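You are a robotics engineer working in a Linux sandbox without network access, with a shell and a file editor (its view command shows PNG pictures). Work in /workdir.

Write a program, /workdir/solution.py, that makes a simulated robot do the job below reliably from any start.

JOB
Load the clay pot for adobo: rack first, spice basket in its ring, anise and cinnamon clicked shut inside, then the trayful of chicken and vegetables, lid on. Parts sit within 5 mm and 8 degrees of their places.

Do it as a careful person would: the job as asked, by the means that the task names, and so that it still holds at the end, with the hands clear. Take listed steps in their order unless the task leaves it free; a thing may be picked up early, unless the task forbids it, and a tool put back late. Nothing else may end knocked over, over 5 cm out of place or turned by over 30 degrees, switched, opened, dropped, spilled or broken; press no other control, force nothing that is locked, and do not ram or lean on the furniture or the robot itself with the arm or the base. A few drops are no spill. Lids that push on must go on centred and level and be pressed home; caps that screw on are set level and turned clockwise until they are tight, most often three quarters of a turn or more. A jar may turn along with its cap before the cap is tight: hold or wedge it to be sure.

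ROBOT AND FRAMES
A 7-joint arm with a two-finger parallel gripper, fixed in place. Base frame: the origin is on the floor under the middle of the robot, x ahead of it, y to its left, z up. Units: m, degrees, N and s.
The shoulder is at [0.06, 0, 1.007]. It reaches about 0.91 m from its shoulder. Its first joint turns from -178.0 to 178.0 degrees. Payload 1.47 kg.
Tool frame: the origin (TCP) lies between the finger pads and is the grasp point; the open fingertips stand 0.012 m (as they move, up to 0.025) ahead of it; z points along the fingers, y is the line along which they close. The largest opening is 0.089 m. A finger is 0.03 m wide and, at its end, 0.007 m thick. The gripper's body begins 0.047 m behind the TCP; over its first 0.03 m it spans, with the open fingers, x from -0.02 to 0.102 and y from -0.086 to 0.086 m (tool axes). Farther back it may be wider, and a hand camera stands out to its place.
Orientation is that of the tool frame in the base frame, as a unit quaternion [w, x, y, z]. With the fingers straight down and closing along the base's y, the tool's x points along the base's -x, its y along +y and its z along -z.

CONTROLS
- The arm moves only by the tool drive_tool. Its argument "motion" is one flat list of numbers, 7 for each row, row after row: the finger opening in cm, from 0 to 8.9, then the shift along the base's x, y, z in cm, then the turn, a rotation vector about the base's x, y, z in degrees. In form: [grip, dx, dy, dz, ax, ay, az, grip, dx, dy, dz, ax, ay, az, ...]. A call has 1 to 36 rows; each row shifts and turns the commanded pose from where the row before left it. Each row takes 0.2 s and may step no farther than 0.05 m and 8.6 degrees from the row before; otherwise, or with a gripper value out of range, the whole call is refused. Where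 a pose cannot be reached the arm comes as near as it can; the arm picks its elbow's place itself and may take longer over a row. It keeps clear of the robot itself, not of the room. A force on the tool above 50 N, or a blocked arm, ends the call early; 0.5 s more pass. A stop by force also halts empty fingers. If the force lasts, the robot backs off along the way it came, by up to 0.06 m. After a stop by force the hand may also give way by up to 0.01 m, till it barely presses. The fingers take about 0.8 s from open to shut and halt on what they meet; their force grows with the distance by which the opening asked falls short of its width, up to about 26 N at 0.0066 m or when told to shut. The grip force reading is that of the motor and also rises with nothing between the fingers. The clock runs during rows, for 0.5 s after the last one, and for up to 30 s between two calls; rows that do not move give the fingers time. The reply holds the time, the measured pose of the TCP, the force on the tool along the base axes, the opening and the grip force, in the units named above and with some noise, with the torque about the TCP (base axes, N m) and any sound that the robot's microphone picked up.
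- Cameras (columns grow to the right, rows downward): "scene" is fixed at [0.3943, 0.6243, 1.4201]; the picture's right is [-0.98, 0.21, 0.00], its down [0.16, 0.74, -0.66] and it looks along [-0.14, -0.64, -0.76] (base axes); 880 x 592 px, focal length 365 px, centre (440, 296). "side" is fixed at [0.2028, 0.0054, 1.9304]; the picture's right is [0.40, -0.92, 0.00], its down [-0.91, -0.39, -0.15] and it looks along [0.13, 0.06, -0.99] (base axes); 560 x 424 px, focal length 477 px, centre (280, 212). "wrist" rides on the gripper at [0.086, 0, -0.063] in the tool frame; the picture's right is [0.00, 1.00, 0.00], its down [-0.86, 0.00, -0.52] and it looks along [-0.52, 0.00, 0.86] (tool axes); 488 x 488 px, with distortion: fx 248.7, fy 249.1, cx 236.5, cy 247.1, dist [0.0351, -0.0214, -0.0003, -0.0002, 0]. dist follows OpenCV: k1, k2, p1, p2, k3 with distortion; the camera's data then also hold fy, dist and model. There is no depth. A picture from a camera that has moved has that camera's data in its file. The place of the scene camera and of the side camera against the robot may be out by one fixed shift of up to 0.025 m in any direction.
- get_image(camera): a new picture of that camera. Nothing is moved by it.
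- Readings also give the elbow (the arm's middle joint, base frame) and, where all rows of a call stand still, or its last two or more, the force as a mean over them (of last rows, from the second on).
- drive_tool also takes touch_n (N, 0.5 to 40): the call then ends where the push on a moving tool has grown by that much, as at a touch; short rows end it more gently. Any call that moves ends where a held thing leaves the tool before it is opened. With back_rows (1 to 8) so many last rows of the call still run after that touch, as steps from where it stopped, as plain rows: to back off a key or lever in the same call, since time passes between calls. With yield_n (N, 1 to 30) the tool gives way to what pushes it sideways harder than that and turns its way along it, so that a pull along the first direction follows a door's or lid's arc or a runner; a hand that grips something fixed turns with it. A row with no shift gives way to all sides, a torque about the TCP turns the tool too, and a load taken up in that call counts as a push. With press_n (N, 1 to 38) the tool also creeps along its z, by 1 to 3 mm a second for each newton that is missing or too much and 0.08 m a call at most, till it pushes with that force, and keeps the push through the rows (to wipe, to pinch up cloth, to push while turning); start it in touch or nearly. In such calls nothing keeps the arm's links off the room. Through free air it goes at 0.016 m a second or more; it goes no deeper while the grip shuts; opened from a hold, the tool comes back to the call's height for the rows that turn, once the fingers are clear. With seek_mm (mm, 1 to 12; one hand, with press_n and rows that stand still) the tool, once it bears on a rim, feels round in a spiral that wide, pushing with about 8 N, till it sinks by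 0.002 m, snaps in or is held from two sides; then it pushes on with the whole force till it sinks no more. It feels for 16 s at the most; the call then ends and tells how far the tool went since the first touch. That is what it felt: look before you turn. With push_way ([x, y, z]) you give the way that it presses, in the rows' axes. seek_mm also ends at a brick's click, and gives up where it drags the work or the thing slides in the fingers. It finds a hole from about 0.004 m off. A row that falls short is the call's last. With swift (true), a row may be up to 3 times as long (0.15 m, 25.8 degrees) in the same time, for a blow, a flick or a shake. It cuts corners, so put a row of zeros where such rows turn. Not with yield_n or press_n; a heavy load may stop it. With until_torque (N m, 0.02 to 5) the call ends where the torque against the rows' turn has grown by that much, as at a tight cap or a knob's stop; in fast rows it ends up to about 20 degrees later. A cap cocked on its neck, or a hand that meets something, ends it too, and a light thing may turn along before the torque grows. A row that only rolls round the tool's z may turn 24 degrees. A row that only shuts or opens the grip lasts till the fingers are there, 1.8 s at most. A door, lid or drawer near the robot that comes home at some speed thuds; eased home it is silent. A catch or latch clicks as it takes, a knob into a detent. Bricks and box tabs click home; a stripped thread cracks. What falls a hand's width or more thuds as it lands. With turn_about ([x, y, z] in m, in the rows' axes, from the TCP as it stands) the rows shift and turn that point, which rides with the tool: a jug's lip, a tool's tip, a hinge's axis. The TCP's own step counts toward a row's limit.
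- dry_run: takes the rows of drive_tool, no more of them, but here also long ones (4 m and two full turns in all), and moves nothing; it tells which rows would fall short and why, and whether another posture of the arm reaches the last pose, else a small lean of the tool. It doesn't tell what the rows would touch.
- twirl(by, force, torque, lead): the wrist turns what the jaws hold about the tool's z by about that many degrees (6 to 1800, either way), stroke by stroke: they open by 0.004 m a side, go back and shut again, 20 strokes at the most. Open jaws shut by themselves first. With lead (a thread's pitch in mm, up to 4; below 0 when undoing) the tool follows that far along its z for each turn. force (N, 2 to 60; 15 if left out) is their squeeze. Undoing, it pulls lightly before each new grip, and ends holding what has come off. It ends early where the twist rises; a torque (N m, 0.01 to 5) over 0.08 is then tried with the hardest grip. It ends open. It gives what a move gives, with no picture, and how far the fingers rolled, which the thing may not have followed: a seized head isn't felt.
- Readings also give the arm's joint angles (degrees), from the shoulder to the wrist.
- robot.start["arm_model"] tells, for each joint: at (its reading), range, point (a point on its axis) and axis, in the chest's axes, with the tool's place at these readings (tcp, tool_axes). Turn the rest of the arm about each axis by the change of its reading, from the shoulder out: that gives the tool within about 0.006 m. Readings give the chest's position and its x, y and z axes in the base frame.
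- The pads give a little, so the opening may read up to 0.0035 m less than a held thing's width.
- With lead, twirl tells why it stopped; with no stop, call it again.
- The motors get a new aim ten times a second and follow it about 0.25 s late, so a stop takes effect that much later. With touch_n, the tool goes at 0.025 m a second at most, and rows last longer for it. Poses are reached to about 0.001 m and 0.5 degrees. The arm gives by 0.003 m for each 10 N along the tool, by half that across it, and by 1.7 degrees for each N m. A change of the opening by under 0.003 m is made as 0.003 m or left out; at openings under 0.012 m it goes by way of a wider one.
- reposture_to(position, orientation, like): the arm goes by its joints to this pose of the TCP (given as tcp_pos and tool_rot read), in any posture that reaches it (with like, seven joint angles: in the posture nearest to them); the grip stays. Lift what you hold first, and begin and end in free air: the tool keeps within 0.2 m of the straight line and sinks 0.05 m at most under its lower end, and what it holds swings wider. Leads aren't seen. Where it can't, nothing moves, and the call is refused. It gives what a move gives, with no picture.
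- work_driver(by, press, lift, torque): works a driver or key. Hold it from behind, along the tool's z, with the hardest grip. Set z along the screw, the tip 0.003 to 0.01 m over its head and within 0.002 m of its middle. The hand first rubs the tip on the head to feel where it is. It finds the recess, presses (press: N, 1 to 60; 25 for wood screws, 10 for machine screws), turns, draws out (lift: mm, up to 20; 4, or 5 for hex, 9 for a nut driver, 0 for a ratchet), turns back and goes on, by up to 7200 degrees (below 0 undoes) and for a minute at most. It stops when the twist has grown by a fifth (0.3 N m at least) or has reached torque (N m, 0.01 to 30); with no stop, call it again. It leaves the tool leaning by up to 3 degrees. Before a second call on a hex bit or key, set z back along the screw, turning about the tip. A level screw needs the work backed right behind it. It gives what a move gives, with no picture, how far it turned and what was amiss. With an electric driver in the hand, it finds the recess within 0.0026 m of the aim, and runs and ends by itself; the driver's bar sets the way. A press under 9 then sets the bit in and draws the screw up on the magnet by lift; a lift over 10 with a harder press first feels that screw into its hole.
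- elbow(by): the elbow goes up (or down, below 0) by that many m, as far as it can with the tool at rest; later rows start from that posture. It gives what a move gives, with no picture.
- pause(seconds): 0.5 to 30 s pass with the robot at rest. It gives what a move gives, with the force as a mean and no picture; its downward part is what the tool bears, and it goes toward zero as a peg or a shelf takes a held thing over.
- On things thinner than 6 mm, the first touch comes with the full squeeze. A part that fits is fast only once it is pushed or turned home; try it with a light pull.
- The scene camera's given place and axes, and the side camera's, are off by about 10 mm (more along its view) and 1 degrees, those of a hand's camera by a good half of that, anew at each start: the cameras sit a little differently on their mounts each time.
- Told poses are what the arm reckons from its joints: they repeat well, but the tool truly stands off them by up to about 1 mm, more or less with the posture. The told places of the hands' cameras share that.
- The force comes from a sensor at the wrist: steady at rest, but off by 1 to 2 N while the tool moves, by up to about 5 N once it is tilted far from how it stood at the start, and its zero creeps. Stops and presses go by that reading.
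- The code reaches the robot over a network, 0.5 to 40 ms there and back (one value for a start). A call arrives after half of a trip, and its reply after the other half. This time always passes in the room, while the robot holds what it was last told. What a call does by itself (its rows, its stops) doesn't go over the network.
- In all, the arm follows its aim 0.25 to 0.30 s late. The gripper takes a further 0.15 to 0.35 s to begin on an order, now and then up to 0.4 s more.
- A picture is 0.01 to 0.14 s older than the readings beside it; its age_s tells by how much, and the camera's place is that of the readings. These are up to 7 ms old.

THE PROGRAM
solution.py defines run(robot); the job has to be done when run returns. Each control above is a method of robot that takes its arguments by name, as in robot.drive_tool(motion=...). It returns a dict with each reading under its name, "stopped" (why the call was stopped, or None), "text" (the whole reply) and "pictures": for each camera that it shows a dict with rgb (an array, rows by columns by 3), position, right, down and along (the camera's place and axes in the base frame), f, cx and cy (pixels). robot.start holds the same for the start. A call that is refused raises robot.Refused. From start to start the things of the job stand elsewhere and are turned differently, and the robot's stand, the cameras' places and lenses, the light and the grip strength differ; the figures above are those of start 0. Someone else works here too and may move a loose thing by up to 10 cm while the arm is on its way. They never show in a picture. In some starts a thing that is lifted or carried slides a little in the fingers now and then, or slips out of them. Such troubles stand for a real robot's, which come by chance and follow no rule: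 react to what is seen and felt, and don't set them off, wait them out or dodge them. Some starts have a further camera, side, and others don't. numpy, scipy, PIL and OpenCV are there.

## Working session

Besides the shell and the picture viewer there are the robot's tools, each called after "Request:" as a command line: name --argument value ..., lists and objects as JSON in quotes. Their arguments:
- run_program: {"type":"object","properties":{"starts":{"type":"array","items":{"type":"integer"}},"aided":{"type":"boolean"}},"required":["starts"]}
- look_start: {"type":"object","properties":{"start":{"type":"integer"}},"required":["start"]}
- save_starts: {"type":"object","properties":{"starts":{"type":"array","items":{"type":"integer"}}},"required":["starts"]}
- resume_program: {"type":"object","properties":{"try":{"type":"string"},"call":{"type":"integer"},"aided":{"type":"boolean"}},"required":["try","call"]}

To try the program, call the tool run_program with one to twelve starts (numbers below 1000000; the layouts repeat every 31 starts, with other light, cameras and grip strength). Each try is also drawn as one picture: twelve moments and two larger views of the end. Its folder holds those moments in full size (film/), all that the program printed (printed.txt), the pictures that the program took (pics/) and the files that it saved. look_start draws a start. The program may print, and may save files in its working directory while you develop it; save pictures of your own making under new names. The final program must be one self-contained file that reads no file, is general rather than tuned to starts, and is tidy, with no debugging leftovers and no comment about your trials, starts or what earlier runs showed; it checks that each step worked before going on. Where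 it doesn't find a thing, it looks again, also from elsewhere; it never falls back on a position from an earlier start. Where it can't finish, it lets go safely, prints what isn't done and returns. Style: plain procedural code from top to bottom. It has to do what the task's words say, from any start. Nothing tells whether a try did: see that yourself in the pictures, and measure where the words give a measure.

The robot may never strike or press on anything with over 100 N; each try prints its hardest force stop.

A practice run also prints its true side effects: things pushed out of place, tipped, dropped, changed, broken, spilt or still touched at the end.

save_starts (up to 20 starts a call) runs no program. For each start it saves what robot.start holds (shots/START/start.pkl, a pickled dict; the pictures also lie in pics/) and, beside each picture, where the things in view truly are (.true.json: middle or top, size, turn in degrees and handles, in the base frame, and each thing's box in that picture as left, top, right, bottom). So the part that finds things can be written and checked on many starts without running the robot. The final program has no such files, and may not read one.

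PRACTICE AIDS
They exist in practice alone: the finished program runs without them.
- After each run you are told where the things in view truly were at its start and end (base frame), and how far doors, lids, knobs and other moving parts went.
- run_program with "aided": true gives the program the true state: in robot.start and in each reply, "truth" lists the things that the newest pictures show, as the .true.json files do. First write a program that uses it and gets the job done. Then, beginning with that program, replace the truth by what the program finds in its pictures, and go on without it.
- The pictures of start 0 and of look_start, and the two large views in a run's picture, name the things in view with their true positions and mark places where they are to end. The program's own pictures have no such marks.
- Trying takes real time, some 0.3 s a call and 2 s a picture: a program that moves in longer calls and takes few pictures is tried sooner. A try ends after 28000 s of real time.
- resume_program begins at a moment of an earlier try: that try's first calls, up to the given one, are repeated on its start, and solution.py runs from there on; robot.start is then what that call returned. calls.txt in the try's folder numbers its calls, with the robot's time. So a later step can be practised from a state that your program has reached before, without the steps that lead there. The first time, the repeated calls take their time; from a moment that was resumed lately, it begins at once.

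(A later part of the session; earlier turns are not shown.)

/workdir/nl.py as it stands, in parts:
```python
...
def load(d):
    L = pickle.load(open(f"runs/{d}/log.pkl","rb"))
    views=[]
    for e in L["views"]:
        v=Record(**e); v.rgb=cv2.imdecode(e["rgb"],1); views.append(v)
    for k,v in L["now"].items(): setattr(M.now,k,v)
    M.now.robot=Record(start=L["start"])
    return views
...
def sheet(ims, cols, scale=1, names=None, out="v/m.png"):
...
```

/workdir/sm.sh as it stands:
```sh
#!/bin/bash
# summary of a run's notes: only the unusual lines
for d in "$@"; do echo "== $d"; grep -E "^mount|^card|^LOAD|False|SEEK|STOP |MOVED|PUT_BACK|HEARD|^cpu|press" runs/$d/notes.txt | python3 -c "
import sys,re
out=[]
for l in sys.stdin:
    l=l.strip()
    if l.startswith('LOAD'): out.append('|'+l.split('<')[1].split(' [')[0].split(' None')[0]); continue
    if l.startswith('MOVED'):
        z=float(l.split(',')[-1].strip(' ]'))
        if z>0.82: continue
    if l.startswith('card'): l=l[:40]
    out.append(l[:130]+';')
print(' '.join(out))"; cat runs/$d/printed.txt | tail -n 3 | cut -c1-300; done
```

Request:
run_program --starts '[15,17,18,19,21,22]' --aided true

```text
start 15: the program ran to its end; ended at 589 s after 368 calls; force stops 0; side effects: none; picture: runs/015_start15/film.png
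truly, at the start (base frame, m): clay pot middle [0.404, 0.033, 0.781], turned -91.0 degrees; braising rack middle [0.649, -0.388, 0.753], turned 90.0 degrees; spice basket middle [0.622, 0.295, 0.763], turned 88.0 degrees; clay pot lid middle [0.415, -0.295, 0.767], turned 90.0 degrees; large star anise middle [0.589, 0.459, 0.748], turned -82.0 degrees; thick cinnamon quill middle [0.663, 0.454, 0.749], turned 87.0 degrees; plump drumstick middle [0.366, 0.274, 0.762], turned -34.0 degrees; plump drumstick middle [0.368, 0.347, 0.762], turned -27.0 degrees; large shiitake cap middle [0.326, 0.412, 0.755], turned -88.0 degrees; large shiitake cap middle [0.346, 0.478, 0.755], turned -18.0 degrees; small garlic head middle [0.4, 0.414, 0.763], turned -88.0 degrees; ginger chunk middle [0.47, 0.317, 0.753], turned -59.0 degrees; red onion half middle [0.446, 0.471, 0.756], turned -58.0 degrees; spice basket lid middle [0.625, 0.385, 0.755], turned 88.0 degrees; yellow tray middle [0.389, 0.374, 0.747], turned -88.0 degrees; white tray middle [0.624, 0.371, 0.747], turned -92.0 degrees
truly, at the end (base frame, m): clay pot middle [0.404, 0.033, 0.781], turned -91.0 degrees; braising rack middle [0.405, 0.034, 0.761], turned 88.0 degrees; spice basket middle [0.406, 0.034, 0.774], turned 85.0 degrees; clay pot lid middle [0.406, 0.033, 0.839], turned 85.0 degrees; large star anise middle [0.404, 0.032, 0.763], turned -70.0 degrees; thick cinnamon quill middle [0.402, 0.033, 0.773], turned -12.0 degrees; plump drumstick middle [0.347, 0.043, 0.773], turned -123.0 degrees; plump drumstick middle [0.463, 0.04, 0.773], turned 64.0 degrees; large shiitake cap middle [0.451, -0.023, 0.766], turned -37.0 degrees; large shiitake cap middle [0.364, -0.026, 0.766], turned 1.0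 degrees; small garlic head middle [0.404, -0.033, 0.774], turned -86.0 degrees; ginger chunk middle [0.424, 0.102, 0.764], turned 6.0 degrees; red onion half middle [0.379, 0.095, 0.767], turned -32.0 degrees; spice basket lid middle [0.406, 0.034, 0.798], turned 88.0 degrees; leaflet middle [0.647, 0.015, 0.873], turned -90.0 degrees; yellow tray middle [0.389, 0.374, 0.747], turned -88.0 degrees

start 17: the program ran to its end; ended at 602 s after 367 calls; force stops 0; side effects: none; picture: runs/015_start17/film.png
truly, at the start (base frame, m): clay pot middle [0.392, 0.249, 0.781], turned -43.0 degrees; braising rack middle [0.859, 0.118, 0.753], turned 135.0 degrees; spice basket middle [0.289, 0.627, 0.763], turned 135.0 degrees; clay pot lid middle [0.64, -0.015, 0.767], turned -51.0 degrees; large star anise middle [0.147, 0.715, 0.748], turned -35.0 degrees; thick cinnamon quill middle [0.2, 0.766, 0.749], turned 134.0 degrees; plump drumstick middle [0.165, 0.422, 0.762], turned 10.0 degrees; plump drumstick middle [0.116, 0.476, 0.762], turned 17.0 degrees; large shiitake cap middle [0.04, 0.493, 0.755], turned -44.0 degrees; large shiitake cap middle [0.008, 0.554, 0.755], turned 26.0 degrees; small garlic head middle [0.091, 0.547, 0.763], turned -44.0 degrees; ginger chunk middle [0.209, 0.525, 0.753], turned -15.0 degrees; red onion half middle [0.085, 0.619, 0.756], turned -14.0 degrees; spice basket lid middle [0.225, 0.69, 0.755], turned 135.0 degrees; leaflet middle [0.553, 0.433, 0.873], turned -45.0 degrees
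truly, at the end (base frame, m): clay pot middle [0.392, 0.249, 0.781], turned -43.0 degrees; braising rack middle [0.394, 0.252, 0.761], turned 123.0 degrees; spice basket middle [0.394, 0.253, 0.774], turned 132.0 degrees; clay pot lid middle [0.392, 0.249, 0.839], turned -53.0 degrees; large star anise middle [0.393, 0.253, 0.763], turned -12.0 degrees; thick cinnamon quill middle [0.397, 0.251, 0.775], turned 151.0 degrees; plump drumstick middle [0.342, 0.217, 0.773], turned -82.0 degrees; plump drumstick middle [0.428, 0.297, 0.773], turned 109.0 degrees; large shiitake cap middle [0.408, 0.178, 0.766], turned 1.0 degrees; large shiitake cap middle [0.462, 0.245, 0.766], turned 53.0 degrees; small garlic head middle [0.447, 0.205, 0.774], turned -28.0 degrees; ginger chunk middle [0.359, 0.314, 0.764], turned 50.0 degrees; red onion half middle [0.329, 0.278, 0.767], turned 14.0 degrees; spice basket lid middle [0.394, 0.253, 0.798], turned 136.0 degrees; leaflet middle [0.553, 0.433, 0.873], turned -45.0 degrees; yellow tray middle [0.112, 0.51, 0.747], turned -44.0 degrees

start 18: the program ran to its end; ended at 633 s after 394 calls; force stops 0; side effects: none; picture: runs/015_start18/film.png
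truly, at the start (base frame, m): clay pot middle [0.404, -0.123, 0.781], turned -92.0 degrees; braising rack middle [0.645, -0.534, 0.753], turned 90.0 degrees; spice basket middle [0.627, 0.141, 0.763], turned 90.0 degrees; clay pot lid middle [0.408, -0.461, 0.767], turned 87.0 degrees; large star anise middle [0.59, 0.305, 0.748], turned -80.0 degrees; thick cinnamon quill middle [0.664, 0.302, 0.749], turned 88.0 degrees; plump drumstick middle [0.391, 0.116, 0.762], turned -36.0 degrees; plump drumstick middle [0.395, 0.189, 0.762], turned -29.0 degrees; large shiitake cap middle [0.355, 0.255, 0.755], turned -90.0 degrees; large shiitake cap middle [0.377, 0.32, 0.755], turned -20.0 degrees; small garlic head middle [0.429, 0.255, 0.763], turned -90.0 degrees; ginger chunk middle [0.495, 0.156, 0.753], turned -61.0 degrees; red onion half middle [0.477, 0.31, 0.756], turned -60.0 degrees; spice basket lid middle [0.628, 0.231, 0.755], turned 90.0 degrees; leaflet middle [0.647, -0.135, 0.873], turned -90.0 degrees
truly, at the end (base frame, m): clay pot middle [0.405, -0.123, 0.781], turned -92.0 degrees; braising rack middle [0.406, -0.123, 0.761], turned 73.0 degrees; spice basket middle [0.407, -0.123, 0.774], turned 86.0 degrees; clay pot lid middle [0.406, -0.121, 0.839], turned 91.0 degrees; large star anise middle [0.407, -0.124, 0.763], turned -71.0 degrees; thick cinnamon quill middle [0.405, -0.12, 0.775], turned -90.0 degrees; plump drumstick middle [0.464, -0.115, 0.773], turned 68.0 degrees; plump drumstick middle [0.344, -0.11, 0.773], turned -132.0 degrees; large shiitake cap middle [0.447, -0.165, 0.764], turned -121.0 degrees; large shiitake cap middle [0.366, -0.181, 0.766], turned 2.0 degrees; small garlic head middle [0.413, -0.199, 0.774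], turned -77.0 degrees; ginger chunk middle [0.427, -0.059, 0.764], turned -175.0 degrees; red onion half middle [0.381, -0.058, 0.767], turned -28.0 degrees; spice basket lid middle [0.407, -0.123, 0.798], turned 87.0 degrees; leaflet middle [0.647, -0.135, 0.873], turned -90.0 degrees; yellow tray middle [0.422, 0.213, 0.747], turned -90.0 degrees

start 19: the program ran to its end; ended at 590 s after 366 calls; force stops 0; side effects: none; picture: runs/015_start19/film.png
truly, at the start (base frame, m): clay pot middle [0.459, 0.058, 0.781], turned -92.0 degrees; braising rack middle [0.692, -0.345, 0.753], turned 90.0 degrees; spice basket middle [0.685, 0.365, 0.763], turned 95.0 degrees; clay pot lid middle [0.453, -0.256, 0.767], turned 87.0 degrees; large star anise middle [0.633, 0.524, 0.748], turned -75.0 degrees; thick cinnamon quill middle [0.707, 0.528, 0.749], turned 94.0 degrees; plump drumstick middle [0.43, 0.294, 0.762], turned -36.0 degrees; plump drumstick middle [0.434, 0.367, 0.762], turned -29.0 degrees; large shiitake cap middle [0.395, 0.433, 0.755], turned -90.0 degrees; large shiitake cap middle [0.416, 0.498, 0.755], turned -20.0 degrees; small garlic head middle [0.468, 0.433, 0.763], turned -90.0 degrees; ginger chunk middle [0.534, 0.333, 0.753], turned -61.0 degrees; red onion half middle [0.516, 0.488, 0.756], turned -60.0 degrees; spice basket lid middle [0.677, 0.454, 0.755], turned 95.0 degrees; yellow tray middle [0.456, 0.393, 0.747], turned -90.0 degrees
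truly, at the end (base frame, m): clay pot middle [0.459, 0.058, 0.781], turned -92.0 degrees; braising rack middle [0.46, 0.059, 0.761], turned 87.0 degrees; spice basket middle [0.461, 0.059, 0.774], turned 93.0 degrees; clay pot lid middle [0.459, 0.058, 0.839], turned 89.0 degrees; large star anise middle [0.461, 0.058, 0.763], turned -74.0 degrees; thick cinnamon quill middle [0.463, 0.057, 0.773], turned -128.0 degrees; plump drumstick middle [0.518, 0.063, 0.773], turned 68.0 degrees; plump drumstick middle [0.399, 0.073, 0.773], turned -132.0 degrees; large shiitake cap middle [0.508, 0.003, 0.766], turned -44.0 degrees; large shiitake cap middle [0.421, -0.001, 0.766], turned -5.0 degrees; small garlic head middle [0.461, -0.009, 0.774], turned -88.0 degrees; ginger chunk middle [0.481, 0.127, 0.764], turned -1.0 degrees; red onion half middle [0.435, 0.121, 0.767], turned -30.0 degrees; spice basket lid middle [0.461, 0.059, 0.798], turned 97.0 degrees; leaflet middle [0.697, 0.065, 0.873], turned -90.0 degrees; yellow tray middle [0.456, 0.393, 0.747], turned -90.0 degrees

start 21: the program ran to its end; ended at 585 s after 365 calls; force stops 0; side effects: none; picture: runs/015_start21/film.png
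truly, at the start (base frame, m): clay pot middle [0.465, 0.015, 0.781], turned -90.0 degrees; braising rack middle [0.686, -0.421, 0.753], turned 90.0 degrees; spice basket middle [0.686, 0.312, 0.763], turned 91.0 degrees; clay pot lid middle [0.441, -0.305, 0.767], turned 89.0 degrees; large star anise middle [0.646, 0.474, 0.748], turned -79.0 degrees; thick cinnamon quill middle [0.72, 0.473, 0.749], turned 89.0 degrees; plump drumstick middle [0.429, 0.251, 0.762], turned -38.0 degrees; plump drumstick middle [0.436, 0.324, 0.762], turned -31.0 degrees; large shiitake cap middle [0.398, 0.391, 0.755], turned -92.0 degrees; large shiitake cap middle [0.422, 0.456, 0.755], turned -22.0 degrees; small garlic head middle [0.472, 0.389, 0.763], turned -92.0 degrees; ginger chunk middle [0.535, 0.287, 0.753], turned -63.0 degrees; red onion half middle [0.522, 0.442, 0.756], turned -62.0 degrees; spice basket lid middle [0.685, 0.402, 0.755], turned 91.0 degrees; leaflet middle [0.697, 0.015, 0.873], turned -90.0 degrees; yellow tray middle [0.459, 0.349, 0.747], turned -92.0 degrees
truly, at the end (base frame, m): clay pot middle [0.465, 0.015, 0.781], turned -90.0 degrees; braising rack middle [0.467, 0.015, 0.761], turned 86.0 degrees; spice basket middle [0.468, 0.015, 0.774], turned 82.0 degrees; clay pot lid middle [0.465, 0.015, 0.839], turned 90.0 degrees; large star anise middle [0.467, 0.015, 0.763], turned -75.0 degrees; thick cinnamon quill middle [0.463, 0.011, 0.775], turned 60.0 degrees; plump drumstick middle [0.523, 0.024, 0.774], turned 149.0 degrees; plump drumstick middle [0.406, 0.027, 0.773], turned -133.0 degrees; large shiitake cap middle [0.516, -0.04, 0.766], turned -26.0 degrees; large shiitake cap middle [0.428, -0.044, 0.766], turned -2.0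 degrees; small garlic head middle [0.471, -0.057, 0.774], turned -75.0 degrees; ginger chunk middle [0.483, 0.082, 0.764], turned -5.0 degrees; red onion half middle [0.44, 0.079, 0.767], turned -37.0 degrees; spice basket lid middle [0.468, 0.015, 0.798], turned 86.0 degrees; leaflet middle [0.697, 0.015, 0.873], turned -90.0 degrees; yellow tray middle [0.459, 0.349, 0.747], turned -92.0 degrees

start 22: the program ran to its end; ended at 588 s after 362 calls; force stops 0; side effects: none; picture: runs/015_start22/film.png
truly, at the start (base frame, m): clay pot middle [0.457, 0.03, 0.781], turned -90.0 degrees; braising rack middle [0.692, -0.395, 0.753], turned 90.0 degrees; spice basket middle [0.669, 0.299, 0.763], turned 88.0 degrees; clay pot lid middle [0.446, -0.373, 0.767], turned -87.0 degrees; large star anise middle [0.636, 0.463, 0.748], turned -82.0 degrees; thick cinnamon quill middle [0.71, 0.459, 0.749], turned 87.0 degrees; plump drumstick middle [0.415, 0.268, 0.762], turned -34.0 degrees; plump drumstick middle [0.416, 0.341, 0.762], turned -27.0 degrees; large shiitake cap middle [0.373, 0.406, 0.755], turned -87.0 degrees; large shiitake cap middle [0.392, 0.472, 0.755], turned -17.0 degrees; small garlic head middle [0.447, 0.409, 0.763], turned -87.0 degrees; ginger chunk middle [0.517, 0.313, 0.753], turned -58.0 degrees; red onion half middle [0.492, 0.466, 0.756], turned -57.0 degrees; spice basket lid middle [0.672, 0.389, 0.755], turned 88.0 degrees; yellow tray middle [0.437, 0.368, 0.747], turned -87.0 degrees
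truly, at the end (base frame, m): clay pot middle [0.457, 0.03, 0.781], turned -90.0 degrees; braising rack middle [0.458, 0.031, 0.761], turned 82.0 degrees; spice basket middle [0.459, 0.031, 0.774], turned 87.0 degrees; clay pot lid middle [0.458, 0.031, 0.839], turned -88.0 degrees; large star anise middle [0.457, 0.032, 0.763], turned -77.0 degrees; thick cinnamon quill middle [0.456, 0.031, 0.773], turned 29.0 degrees; plump drumstick middle [0.399, 0.04, 0.773], turned -127.0 degrees; plump drumstick middle [0.516, 0.036, 0.773], turned 65.0 degrees; large shiitake cap middle [0.419, -0.029, 0.766], turned -36.0 degrees; large shiitake cap middle [0.503, -0.024, 0.766], turned -5.0 degrees; small garlic head middle [0.463, -0.042, 0.774], turned -73.0 degrees; ginger chunk middle [0.475, 0.098, 0.764], turned 4.0 degrees; red onion half middle [0.431, 0.093, 0.767], turned -32.0 degrees; spice basket lid middle [0.459, 0.031, 0.798], turned 90.0 degrees; leaflet middle [0.697, 0.015, 0.873], turned -90.0 degrees; yellow tray middle [0.437, 0.368, 0.747], turned -87.0 degrees
```

```bash
cd /workdir && cp main.py main_v2.py && ./sm.sh 015_start{15,17,18,19,21,22} | sed 's/mount.*True err/pot err/; s/dz 0 tilt 0; card True.*|rack/|rack/'; sed -n '/^LOAD <rack/,/^LOAD <anise/p' runs/015_start17/notes.txt | grep -E "find.*(rack|pot|basket )|HELD|in_hand|spot|seat|SEAT|touch_n" | cut -c1-120; for s in 15 17 18 19 21 22; do grep "HELD" runs/015_start$s/notes.txt | sed 's/.*HELD off//; s/ tilt /t/; s/[ .]\+/ /g' | tr -d '\n'; echo; done
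```

```text
== 015_start15
pot err [-0.1 -0.6] |rack |basket |anise |cinnamon |basket lid HEARD snap; press (18,) {} t: 263.4 foot 0.0433 []; |drumstick |drumstick |shiitake |shiitake |onion |ginger |garlic |pot lid cpu 42;
== 015_start17
pot err [1.1 0.7] |rack |basket |anise |cinnamon |basket lid HEARD snap; press (18,) {} t: 266.6 foot 0.0440 []; |drumstick |drumstick |shiitake |shiitake |onion |ginger |garlic |pot lid cpu 42;
== 015_start18
pot err [0.6 0.2] |rack |basket |anise |cinnamon |basket lid HEARD snap; press (18,) {} t: 266.7 foot 0.0456 []; |drumstick |drumstick |shiitake STOP stopped in row 6: the held thing left the tool; the commanded pose is now the measured one; => put_in False; SEEK <shiitake [0.3553 0.2529]> [0.3553 0.2529]; |shiitake |onion => approach False; |ginger |garlic |pot lid cpu 44;
== 015_start19
pot err [ 0.2 -0.1] |rack |basket |anise |cinnamon |basket lid HEARD snap; press (18,) {} t: 265.6 foot 0.0468 []; |drumstick |drumstick |shiitake |shiitake |onion |ginger |garlic |pot lid cpu 41;
== 015_start21
pot err [1.1 0.5] |rack |basket |anise |cinnamon |basket lid HEARD snap; press (18,) {} t: 264.5 foot 0.0446 []; |drumstick |drumstick |shiitake |shiitake |onion |ginger |garlic |pot lid cpu 41;
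== 015_start22
pot err [-0.4 -0.4] |rack |basket |anise |cinnamon |basket lid HEARD snap; press (18,) {} t: 262.7 foot 0.0439 []; |drumstick |drumstick |shiitake |shiitake |onion |ginger |garlic |pot lid cpu 41;
  find view10 0.015 <rack [0.8596 0.1182] s0.83> err [0.6 0.2] dz 0 tilt 0
  find view11 0.015 <rack [0.8593 0.1186] s0.82> err [0.3 0.6] dz 0 tilt 0
  move [0.8568 0.1183 0.7739] {'step': 0.004, 'touch_n': 4} off [0.6 0.1 0.1] F [0.0, 0.5, -0.2] w 0.0888 [ 9 72 -2 45  
  view12 HELD off [-1.  0. -1.] tilt 1
  spot [0.3931 0.2497] err [1.1 0.7] dz 0 tilt 0
  in_hand True [-10.8  -0.4  31.5] err [1.8 0.4] dz 2 tilt 1
  move [0.3902 0.2495 0.8032] -3.145 24 {'touch_n': 5} off [ 0.1 -0.2  0.1] F [0.2, 0.2, -2.1] w 0.0641 [ 26   2  12 150
  view13 HELD off [-1.  1. -1.] tilt 0
  spot [0.3931 0.2497] err [1.1 0.7] dz 0 tilt 0
  in_hand True [-11.1  -0.5  31.4] err [1.1 0.7] dz 1 tilt 0
  SEAT <rack [0.8593 0.1186]> [0.3931 0.2497] 0.008
   move [0.3905 0.2494 0.7752] -3.145 24 {'step': 0.002, 'touch_n': 4} off [-0.1  0.1  6.8] F [0.2, 0.5, -2.3] w 0.0641 
  => seat True foot 0.0088
  find view14 0.12 <pot [0.3932 0.2496] s0.80> err [1.2 0.6] dz 0 tilt 0
  spot [0.3932 0.2496] err [1.2 0.6] dz 0 tilt 0
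  find view14 0.012 <rack [0.3924 0.2505] s0.88> err [0.4 0.5] dz 0 tilt 0
  find view15 0.015 <basket [0.2899 0.6279] s0.90> err [0.9 0.9] dz 0 tilt 0
  find view16 0.015 <basket [0.2899 0.6277] s0.86> err [0.9 0.7] dz 0 tilt 0
  move [0.2899 0.6277 0.7872] {'step': 0.004, 'touch_n': 4} off [ 0.3  0.  -0.4] F [0.2, -0.1, 0.0] w 0.0737 [69 51  2 7
  view17 HELD off [-1. -0.  0.] tilt 0
  find view17 0.12 <pot [0.3931 0.2501] s0.75> err [1.1 1.1] dz 0 tilt 0
  spot [0.3926 0.2504] err [0.6 0.4] dz -8 tilt 0
  in_hand True [-0.4 -0.2 43. ] err [0.2 0.2] dz -0 tilt 0
  move [0.393  0.2507 0.824 ] 66.92 0 {'touch_n': 5} off [-0.5 -0.3 -0.1] F [0.1, 0.0, -0.5] w 0.0559 [ 50   4 -13 139  
  view18 HELD off [-0.  0.  0.] tilt 1
  spot [0.3928 0.2509] err [0.8 0.9] dz -8 tilt 0
  in_hand True [ 0.3  0.2 43. ] err [0.7 0.7] dz -0 tilt 1
  SEAT <basket [0.2899 0.6277]> [0.3928 0.2509] 0.015
   move [0.3925 0.2508 0.792 ] 66.92 0 {'step': 0.002, 'touch_n': 4} off [ 0.2 -1.   5.6] F [0.1, -0.1, 0.2] w 0.0559 [ 
  => seat True foot 0.0146
  find view19 0.12 <pot [0.3927 0.2496] s0.88> err [0.7 0.6] dz 0 tilt 0
  spot [0.3924 0.2499] err [ 0.4 -0.1] dz -8 tilt 0
  find view19 0.012 <basket [0.3931 0.2509] s0.79> err [1.1 1.9] dz 0 tilt 0
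 [-0 -0 -0 ]t0 [-1 -0 -1 ]t0 [-1 -0 -1 ]t0 [0 0 1 ]t1 [-1 0 -0 ]t0 [-1 1 0 ]t1 [-0 -0 -0 ]t90 [-0 1 0 ]t90 [-1 -0 -0 ]t1 [-0 1 0 ]t0 [ 0 0 -4 ]t88 [ 0 -0 -3 ]t89 [-1 -2 -5 ]t86 [-1 -3 -4 ]t87 [-1 -1 0 ]t1 [-1 -1 0 ]t1 [0 0 0 ]t0 [-1 1 -1 ]t5 [-1 -0 -0 ]t0 [-2 0 -0 ]t0 [-1 0 0 ]t90 [-0 -0 -1 ]t90 [-1 0 0 ]t1 [-2 0 0 ]t1 [-0 0 0 ]t0 [ 0 -0 0 ]t0
 [-1 0 -1 ]t1 [-1 1 -1 ]t0 [-1 -0 0 ]t0 [-0 0 0 ]t1 [ 0 -1 1 ]t1 [-0 -0 0 ]t0 [-1 -0 0 ]t90 [-1 1 0 ]t90 [ 0 -0 -0 ]t0 [ 1 1 -0 ]t0 [ 1 -1 -3 ]t89 [ 1 -1 -3 ]t89 [-2 -2 -5 ]t86 [-1 -2 -5 ]t86 [ 1 -0 -0 ]t0 [ 2 -0 0 ]t0 [-0 -1 -0 ]t1 [-1 -1 0 ]t1 [-0 -0 0 ]t0 [-0 -0 -0 ]t0 [-1 -0 -0 ]t90 [-0 0 0 ]t90 [-1 -0 0 ]t1 [-1 -0 0 ]t1 [-1 0 -1 ]t0 [-2 1 -1 ]t0
 [-1 -1 -0 ]t0 [-0 -0 -0 ]t0 [ 0 -0 -1 ]t1 [-0 -0 0 ]t0 [-1 0 0 ]t1 [-1 0 -0 ]t1 [ 2 0 -0 ]t89 [ 2 -0 -1 ]t89 [-1 0 -0 ]t0 [ 0 0 -0 ]t0 [-2 -1 -5 ]t86 [-1 -1 -5 ]t86 [-3 -1 -5 ]t86 [-3 -0 -6 ]t86 [ 10 -1 -10 ]t155 [ 10 -0 -10 ]t155 [ 1 -0 -0 ]t0 [ 1 -0 -1 ]t0 [ 1 -0 -0 ]t0 [ 1 -0 -0 ]t0 [-0 -0 -1 ]t89 [-1 0 -1 ]t89 [-1 0 -1 ]t1 [-0 -0 -0 ]t0 [-0 0 -1 ]t0 [-1 -1 -1 ]t0
 [ 0 0 -1 ]t0 [-1 -1 -1 ]t0 [-0 -0 0 ]t0 [-1 -1 -0 ]t0 [-1 -1 0 ]t0 [-1 -0 1 ]t1 [-0 0 -0 ]t90 [ 0 -0 -0 ]t90 [-1 -0 -0 ]t0 [ 0 -1 -1 ]t0 [-0 -2 -5 ]t86 [ 0 -2 -5 ]t86 [-2 -1 -5 ]t87 [-1 -1 -4 ]t87 [ 1 -0 -0 ]t1 [ 1 -0 0 ]t1 [ 1 1 -0 ]t2 [ 1 -0 0 ]t2 [ 0 -0 0 ]t0 [-0 -1 -0 ]t1 [-0 -0 0 ]t89 [ 1 1 -1 ]t90 [-1 -0 1 ]t0 [-1 -0 1 ]t1 [ 0 -0 -0 ]t0 [-1 1 -1 ]t0
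 [-0 1 -1 ]t0 [0 1 0 ]t0 [-1 0 0 ]t0 [-1 1 -0 ]t0 [-1 -0 -1 ]t0 [-0 -1 -3 ]t0 [ 1 1 -0 ]t90 [-0 1 -0 ]t90 [-1 -0 -0 ]t0 [-0 0 1 ]t1 [-2 -2 -5 ]t86 [-1 -2 -5 ]t86 [-2 -0 -5 ]t86 [-2 0 -5 ]t86 [-3 -1 0 ]t0 [-3 -0 0 ]t0 [-1 -1 -3 ]t3 [-1 -0 -3 ]t4 [-2 0 -1 ]t1 [-2 -0 -0 ]t1 [-0 -1 -1 ]t89 [ 0 -1 0 ]t89 [-3 -0 -1 ]t1 [-3 -0 -1 ]t1 [-0 0 -0 ]t0 [ 0 0 -0 ]t0
 [-1 -0 -4 ]t0 [-0 -0 -1 ]t1 [-1 -0 -0 ]t0 [-1 -0 0 ]t0 [ 0 -0 -0 ]t0 [-1 -0 -0 ]t1 [-1 -0 -0 ]t90 [-0 -0 0 ]t91 [ 1 0 -0 ]t1 [ 1 -1 2 ]t1 [-1 -1 -6 ]t86 [-1 -0 -6 ]t86 [-1 -2 -6 ]t86 [-1 -2 -5 ]t86 [-1 1 -0 ]t0 [-0 0 -0 ]t1 [-0 -1 -1 ]t1 [-1 -0 -0 ]t1 [-0 -0 0 ]t0 [-1 0 0 ]t0 [ 0 0 -0 ]t90 [0 0 0 ]t90 [-3 0 -1 ]t2 [-3 -0 -2 ]t2 [-1 -0 -1 ]t0 [-0 -0 -0 ]t0
```

View /workdir/runs/015_start18/film.png

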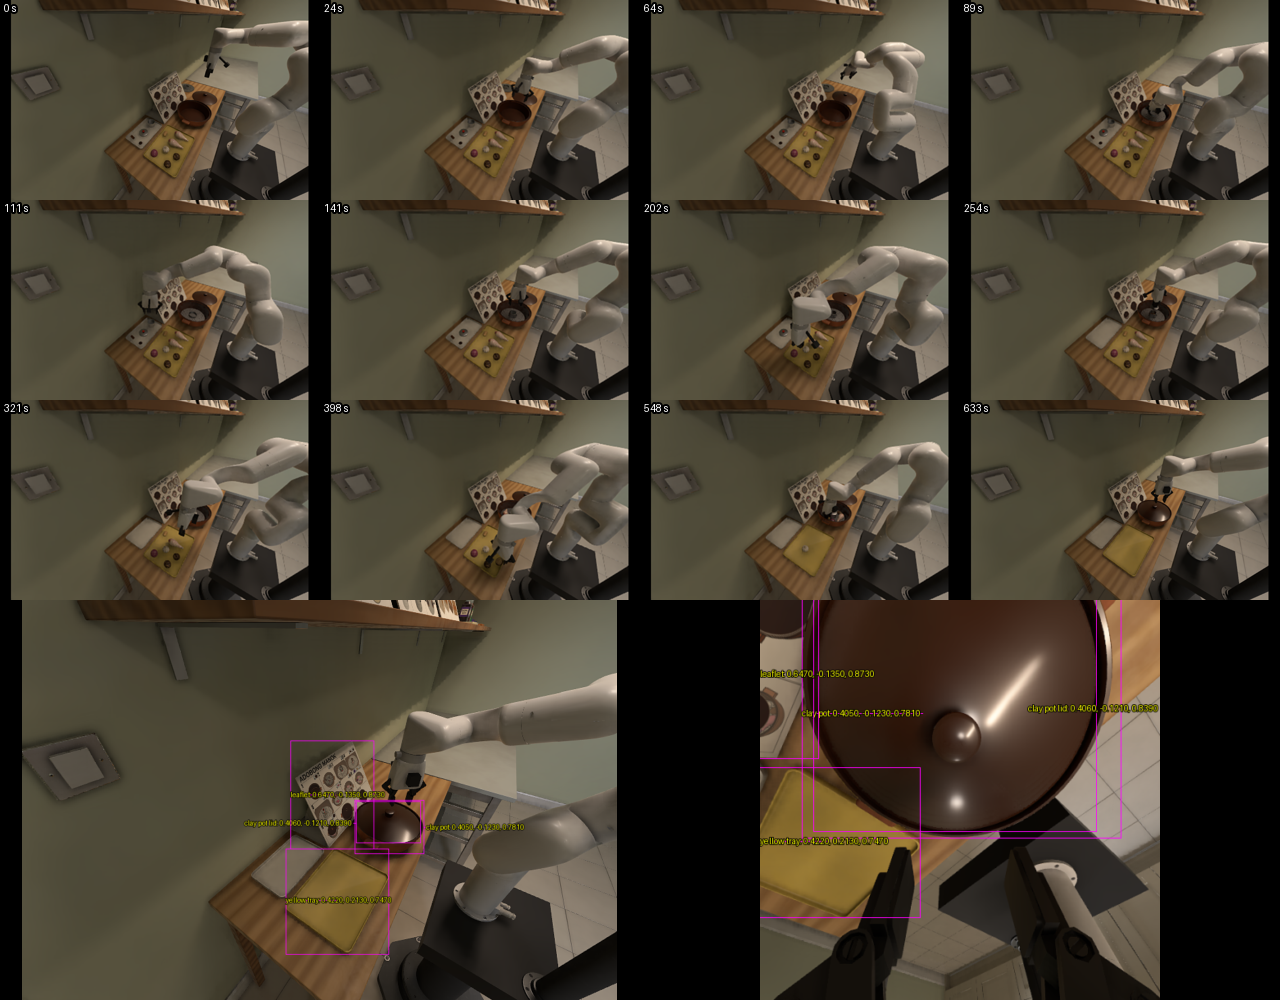

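```bash
cd /workdir && grep -B6 -A40 "STOP stopped" runs/015_start18/notes.txt | grep -E "STOP|find|grip|HELD|plan|foot" | cut -c1-175 | head -24; sed -n '/^ PUT_IN <basket lid/,/^LOAD <drum/p' runs/015_start17/notes.txt | grep -E "find|HELD|in_hand|spot|seat|SEAT|touch_n|press" | cut -c1-140; python3 a8.py shiitake 0.015 015_start18 | grep -v "tilt 0" | head; grep -B12 "approach False" runs/015_start18/notes.txt | grep -E "APPR|find" | cut -c1-120
```

```text
  find view45 0.015 <shiitake [0.3568 0.254 ] s0.57> err [ 1.8 -1. ] dz 0 tilt 0
  find view46 0.015 <shiitake [0.3552 0.2529] s0.50> err [ 0.2 -2.1] dz 0 tilt 0
 STOP stopped in row 6: the held thing left the tool; the commanded pose is now the measured one
 => grip 0.038 0.0465
  => plan_release <shiitake [0.3552 0.2529]> (95.81,0.032)
  => grip 0.068 0.0675
 => grip 0.089 0.0888
 find view47 0.12 <pot [ 0.404  -0.1241] s0.80> err [-1.  -1.1] dz 0 tilt 0
  find view48 0.06 <shiitake [0.3291 0.274 ] s0.36> err [1.1 0. ] dz 7 tilt 162
  => plan_grasp <shiitake [0.3291 0.274 ]> () ([0.3291 0.274  0.7696],75.52,0)
  => grip 0.06 0.0596
  find view49 0.015 <shiitake [0.3281 0.269 ] s0.38> err [ 0.1 -5. ] dz 7 tilt 162
  find view50 0.015 <shiitake [0.327 0.267] s0.31> err [-1. -7.] dz 7 tilt 162
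 => grip 0.038 0.0384
 => grip 0.035 0.0372
  => plan_release <shiitake [0.327 0.267]> (85.54,0.032)
  view51 HELD off [ 10.  -1. -10.] tilt 155
  find view51 0.12 <pot [ 0.4052 -0.1228] s0.48> err [0.2 0.2] dz 0 tilt 0
  view32 HELD off [ 0. -0. -0.] tilt 0
  find view32 0.12 <pot [0.3926 0.2502] s0.79> err [0.6 1.2] dz 0 tilt 0
  spot [0.3923 0.2504] err [0.3 0.4] dz -8 tilt 0
  in_hand True [ 0.3 -0.5 37.8] err [-0.4 -0.1] dz 0 tilt 0
  move [0.3927 0.25   0.8378] 76.93 0 {'touch_n': 5} off [0.1 0.  0.1] F [0.0, -0.1, 0.1] w 0.0175 [ 52   2 -15 138   1  40 -40] 260.3 
  view33 HELD off [ 1.  1. -0.] tilt 0
  spot [0.3924 0.2508] err [0.4 0.8] dz -8 tilt 0
  in_hand True [ 0.2 -0.3 37.8] err [-0.5 -0.8] dz 0 tilt 0
  SEAT <basket lid [0.2251 0.6903]> [0.3924 0.2508] 0.047
   move [0.3927 0.2506 0.8188] 76.93 0 {'step': 0.002, 'touch_n': 4} off [0.2 0.5 6.1] F [-0.2, -0.5, 0.3] w 0.0175 [ 52   4 -15 139   1  37
   press (18,) {} t: 266.6 foot 0.0440 []
  => seat True foot 0.0440
  find view34 0.12 <pot [0.3927 0.2499] s0.87> err [0.7 0.9] dz 0 tilt 0
  spot [0.3933 0.2509] err [-0.7 -1.1] dz -8 tilt 0
  find view34 0.012 <basket lid [0.3943 0.2529] s0.87> err [ 0.3 -0.1] dz 0 tilt 0
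start18 48 lev -0.003 tilt 162 [76. 56. 29.] [ 0.17 -0.46 -0.14] [0.01 0.03 0.07] s0.35
start18 49 lev -0.003 tilt 162 [73. 54. 28.] [ 0.18 -0.47 -0.18] [0.03 0.09 0.21] s0.33
start18 50 lev -0.003 tilt 162 [60. 43. 22.] [ 0.21 -0.53 -0.31] [0.09 0.19 0.44] s0.25
start18 53 lev 0.006 tilt 162 [99. 71. 38.] [ 0.2  -0.42 -0.14] [0.01 0.02 0.13] s0.48
start18 58 lev 0.006 tilt 162 [67. 48. 26.] [ 0.21 -0.41 -0.25] [0.06 0.06 0.48] s0.32
start18 69 lev 0.006 tilt 162 [108.  78.  46.] [ 0.2  -0.34 -0.36] [0.05 0.06 0.37] s0.36
start18 74 lev 0.006 tilt 162 [73. 53. 28.] [ 0.2  -0.43 -0.09] [0.01 0.03 0.11] s0.46
start18 79 lev 0.006 tilt 162 [57. 32. 20.] [ 0.43 -0.26  0.03] [0.04 0.06 0.04] s0.05
  find view58 0.03 <shiitake [ 0.3676 -0.1809] s0.46> err [1.6 0.1] dz 0 tilt 0
 APPROACH <onion [0.4756 0.3076]> ()
  find view59 0.015 <onion [0.4839 0.3089] s0.67> err [0.9 0.9] dz 0 tilt 0
```

```bash
cd /workdir && grep -B9 -A9 "STOP stopped" runs/015_start18/notes.txt | cut -c1-175; python3 - <<'EOF'
from nl import *
V=load('015_start18')
for n in (45,46,48,49):
    print(n,[(t['name'][-9:],t['centre'],t['tilt']) for t in V[n].truth if t['name'] in('large shiitake cap','red onion half','small garlic head')])
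print([t for t in V[45].truth if t['name']=='large shiitake cap'][0])
sheet([V[n].rgb for n in (46,48,53)],3,0.9,(46,48,53))
EOF
```

```text
  move [ 0.3495 -0.0636  0.92  ]  off [-0.6  0.2 -0.3] F [-0.3, 0.3, 0.1] w 0.03 [ -7 -32  -5 154  -3  58  89] 355.3 
  move [0.3567 0.2528 0.92  ] 40.44 0  off [-0.1 -0.7 -0.1] F [-0.2, 0.4, 0.0] w 0.03 [ 39 -12   2 138   0  54   0] 358.9 
  => grip 0.06 0.0599
  move [0.3567 0.2528 0.8696] 40.44 0  off [ 0.5 -0.1  0.4] F [-0.2, 0.2, 0.0] w 0.0599 [ 38  -7   2 142   0  45   0] 362.4 
  find view45 0.015 <shiitake [0.3568 0.254 ] s0.57> err [ 1.8 -1. ] dz 0 tilt 0
  move [0.3568 0.254  0.8096] {'step': 0.03} off [-0.2  0.3 -0.4] F [-0.3, 0.2, 0.0] w 0.0599 [ 38   2   2 145   0  34   0] 364.0 
  find view46 0.015 <shiitake [0.3552 0.2529] s0.50> err [ 0.2 -2.1] dz 0 tilt 0
  move [0.3552 0.2529 0.7696] {'step': 0.004, 'touch_n': 4} off [0.8 0.3 0.2] F [-0.2, 0.3, 0.2] w 0.0599 [ 38   8   2 146  -2  26   2] 367.0 
 => approach True
 STOP stopped in row 6: the held thing left the tool; the commanded pose is now the measured one
 => grip 0.038 0.0465
 => close_on <shiitake [0.3552 0.2529]> True
 PUT_IN <shiitake [0.3552 0.2529]>
  => plan_release <shiitake [0.3552 0.2529]> (95.81,0.032)
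  move [0.3561 0.2532 0.869 ] 40.44 0  off [-0.1  0.3 -0.2] F [-0.4, 0.3, -0.2] w 0.0375 [ 37  -7   3 142   1  45   0] 374.0 
  => grip 0.068 0.0675
  move [0.3559 0.2535 0.89  ]  off [ 0.3  0.1 -0.3] F [-0.4, 0.2, 0.1] w 0.0675 [ 37  -9   3 140   1  49   0] 377.5 
 => put_in False
 move [0.3562 0.2536 0.9   ]  off [0.1 0.1 0.1] F [-0.3, 0.2, 0.0] w 0.0675 [ 37 -10   3 140   1  50   0] 378.7 
45 [('itake cap', [0.355, 0.255, 0.755], 0), ('itake cap', [0.377, 0.32, 0.755], 0), ('rlic head', [0.429, 0.255, 0.763], 0), ('nion half', [0.477, 0.31, 0.756], 0)]
46 [('itake cap', [0.355, 0.255, 0.755], 0), ('itake cap', [0.377, 0.32, 0.755], 0), ('rlic head', [0.429, 0.255, 0.763], 0), ('nion half', [0.477, 0.31, 0.756], 0)]
48 [('itake cap', [0.328, 0.274, 0.754], 162), ('itake cap', [0.377, 0.32, 0.755], 0), ('rlic head', [0.429, 0.255, 0.763], 0), ('nion half', [0.477, 0.31, 0.756], 0)]
49 [('itake cap', [0.328, 0.274, 0.754], 162), ('itake cap', [0.377, 0.32, 0.755], 0), ('rlic head', [0.429, 0.255, 0.763], 0), ('nion half', [0.477, 0.31, 0.756], 0)]
{'name': 'large shiitake cap', 'centre': [0.355, 0.255, 0.755], 'size': [0.043, 0.041, 0.021], 'yaw': -90.0, 'tilt': 0, 'foot_top_z': [0.744, 0.765]}
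```

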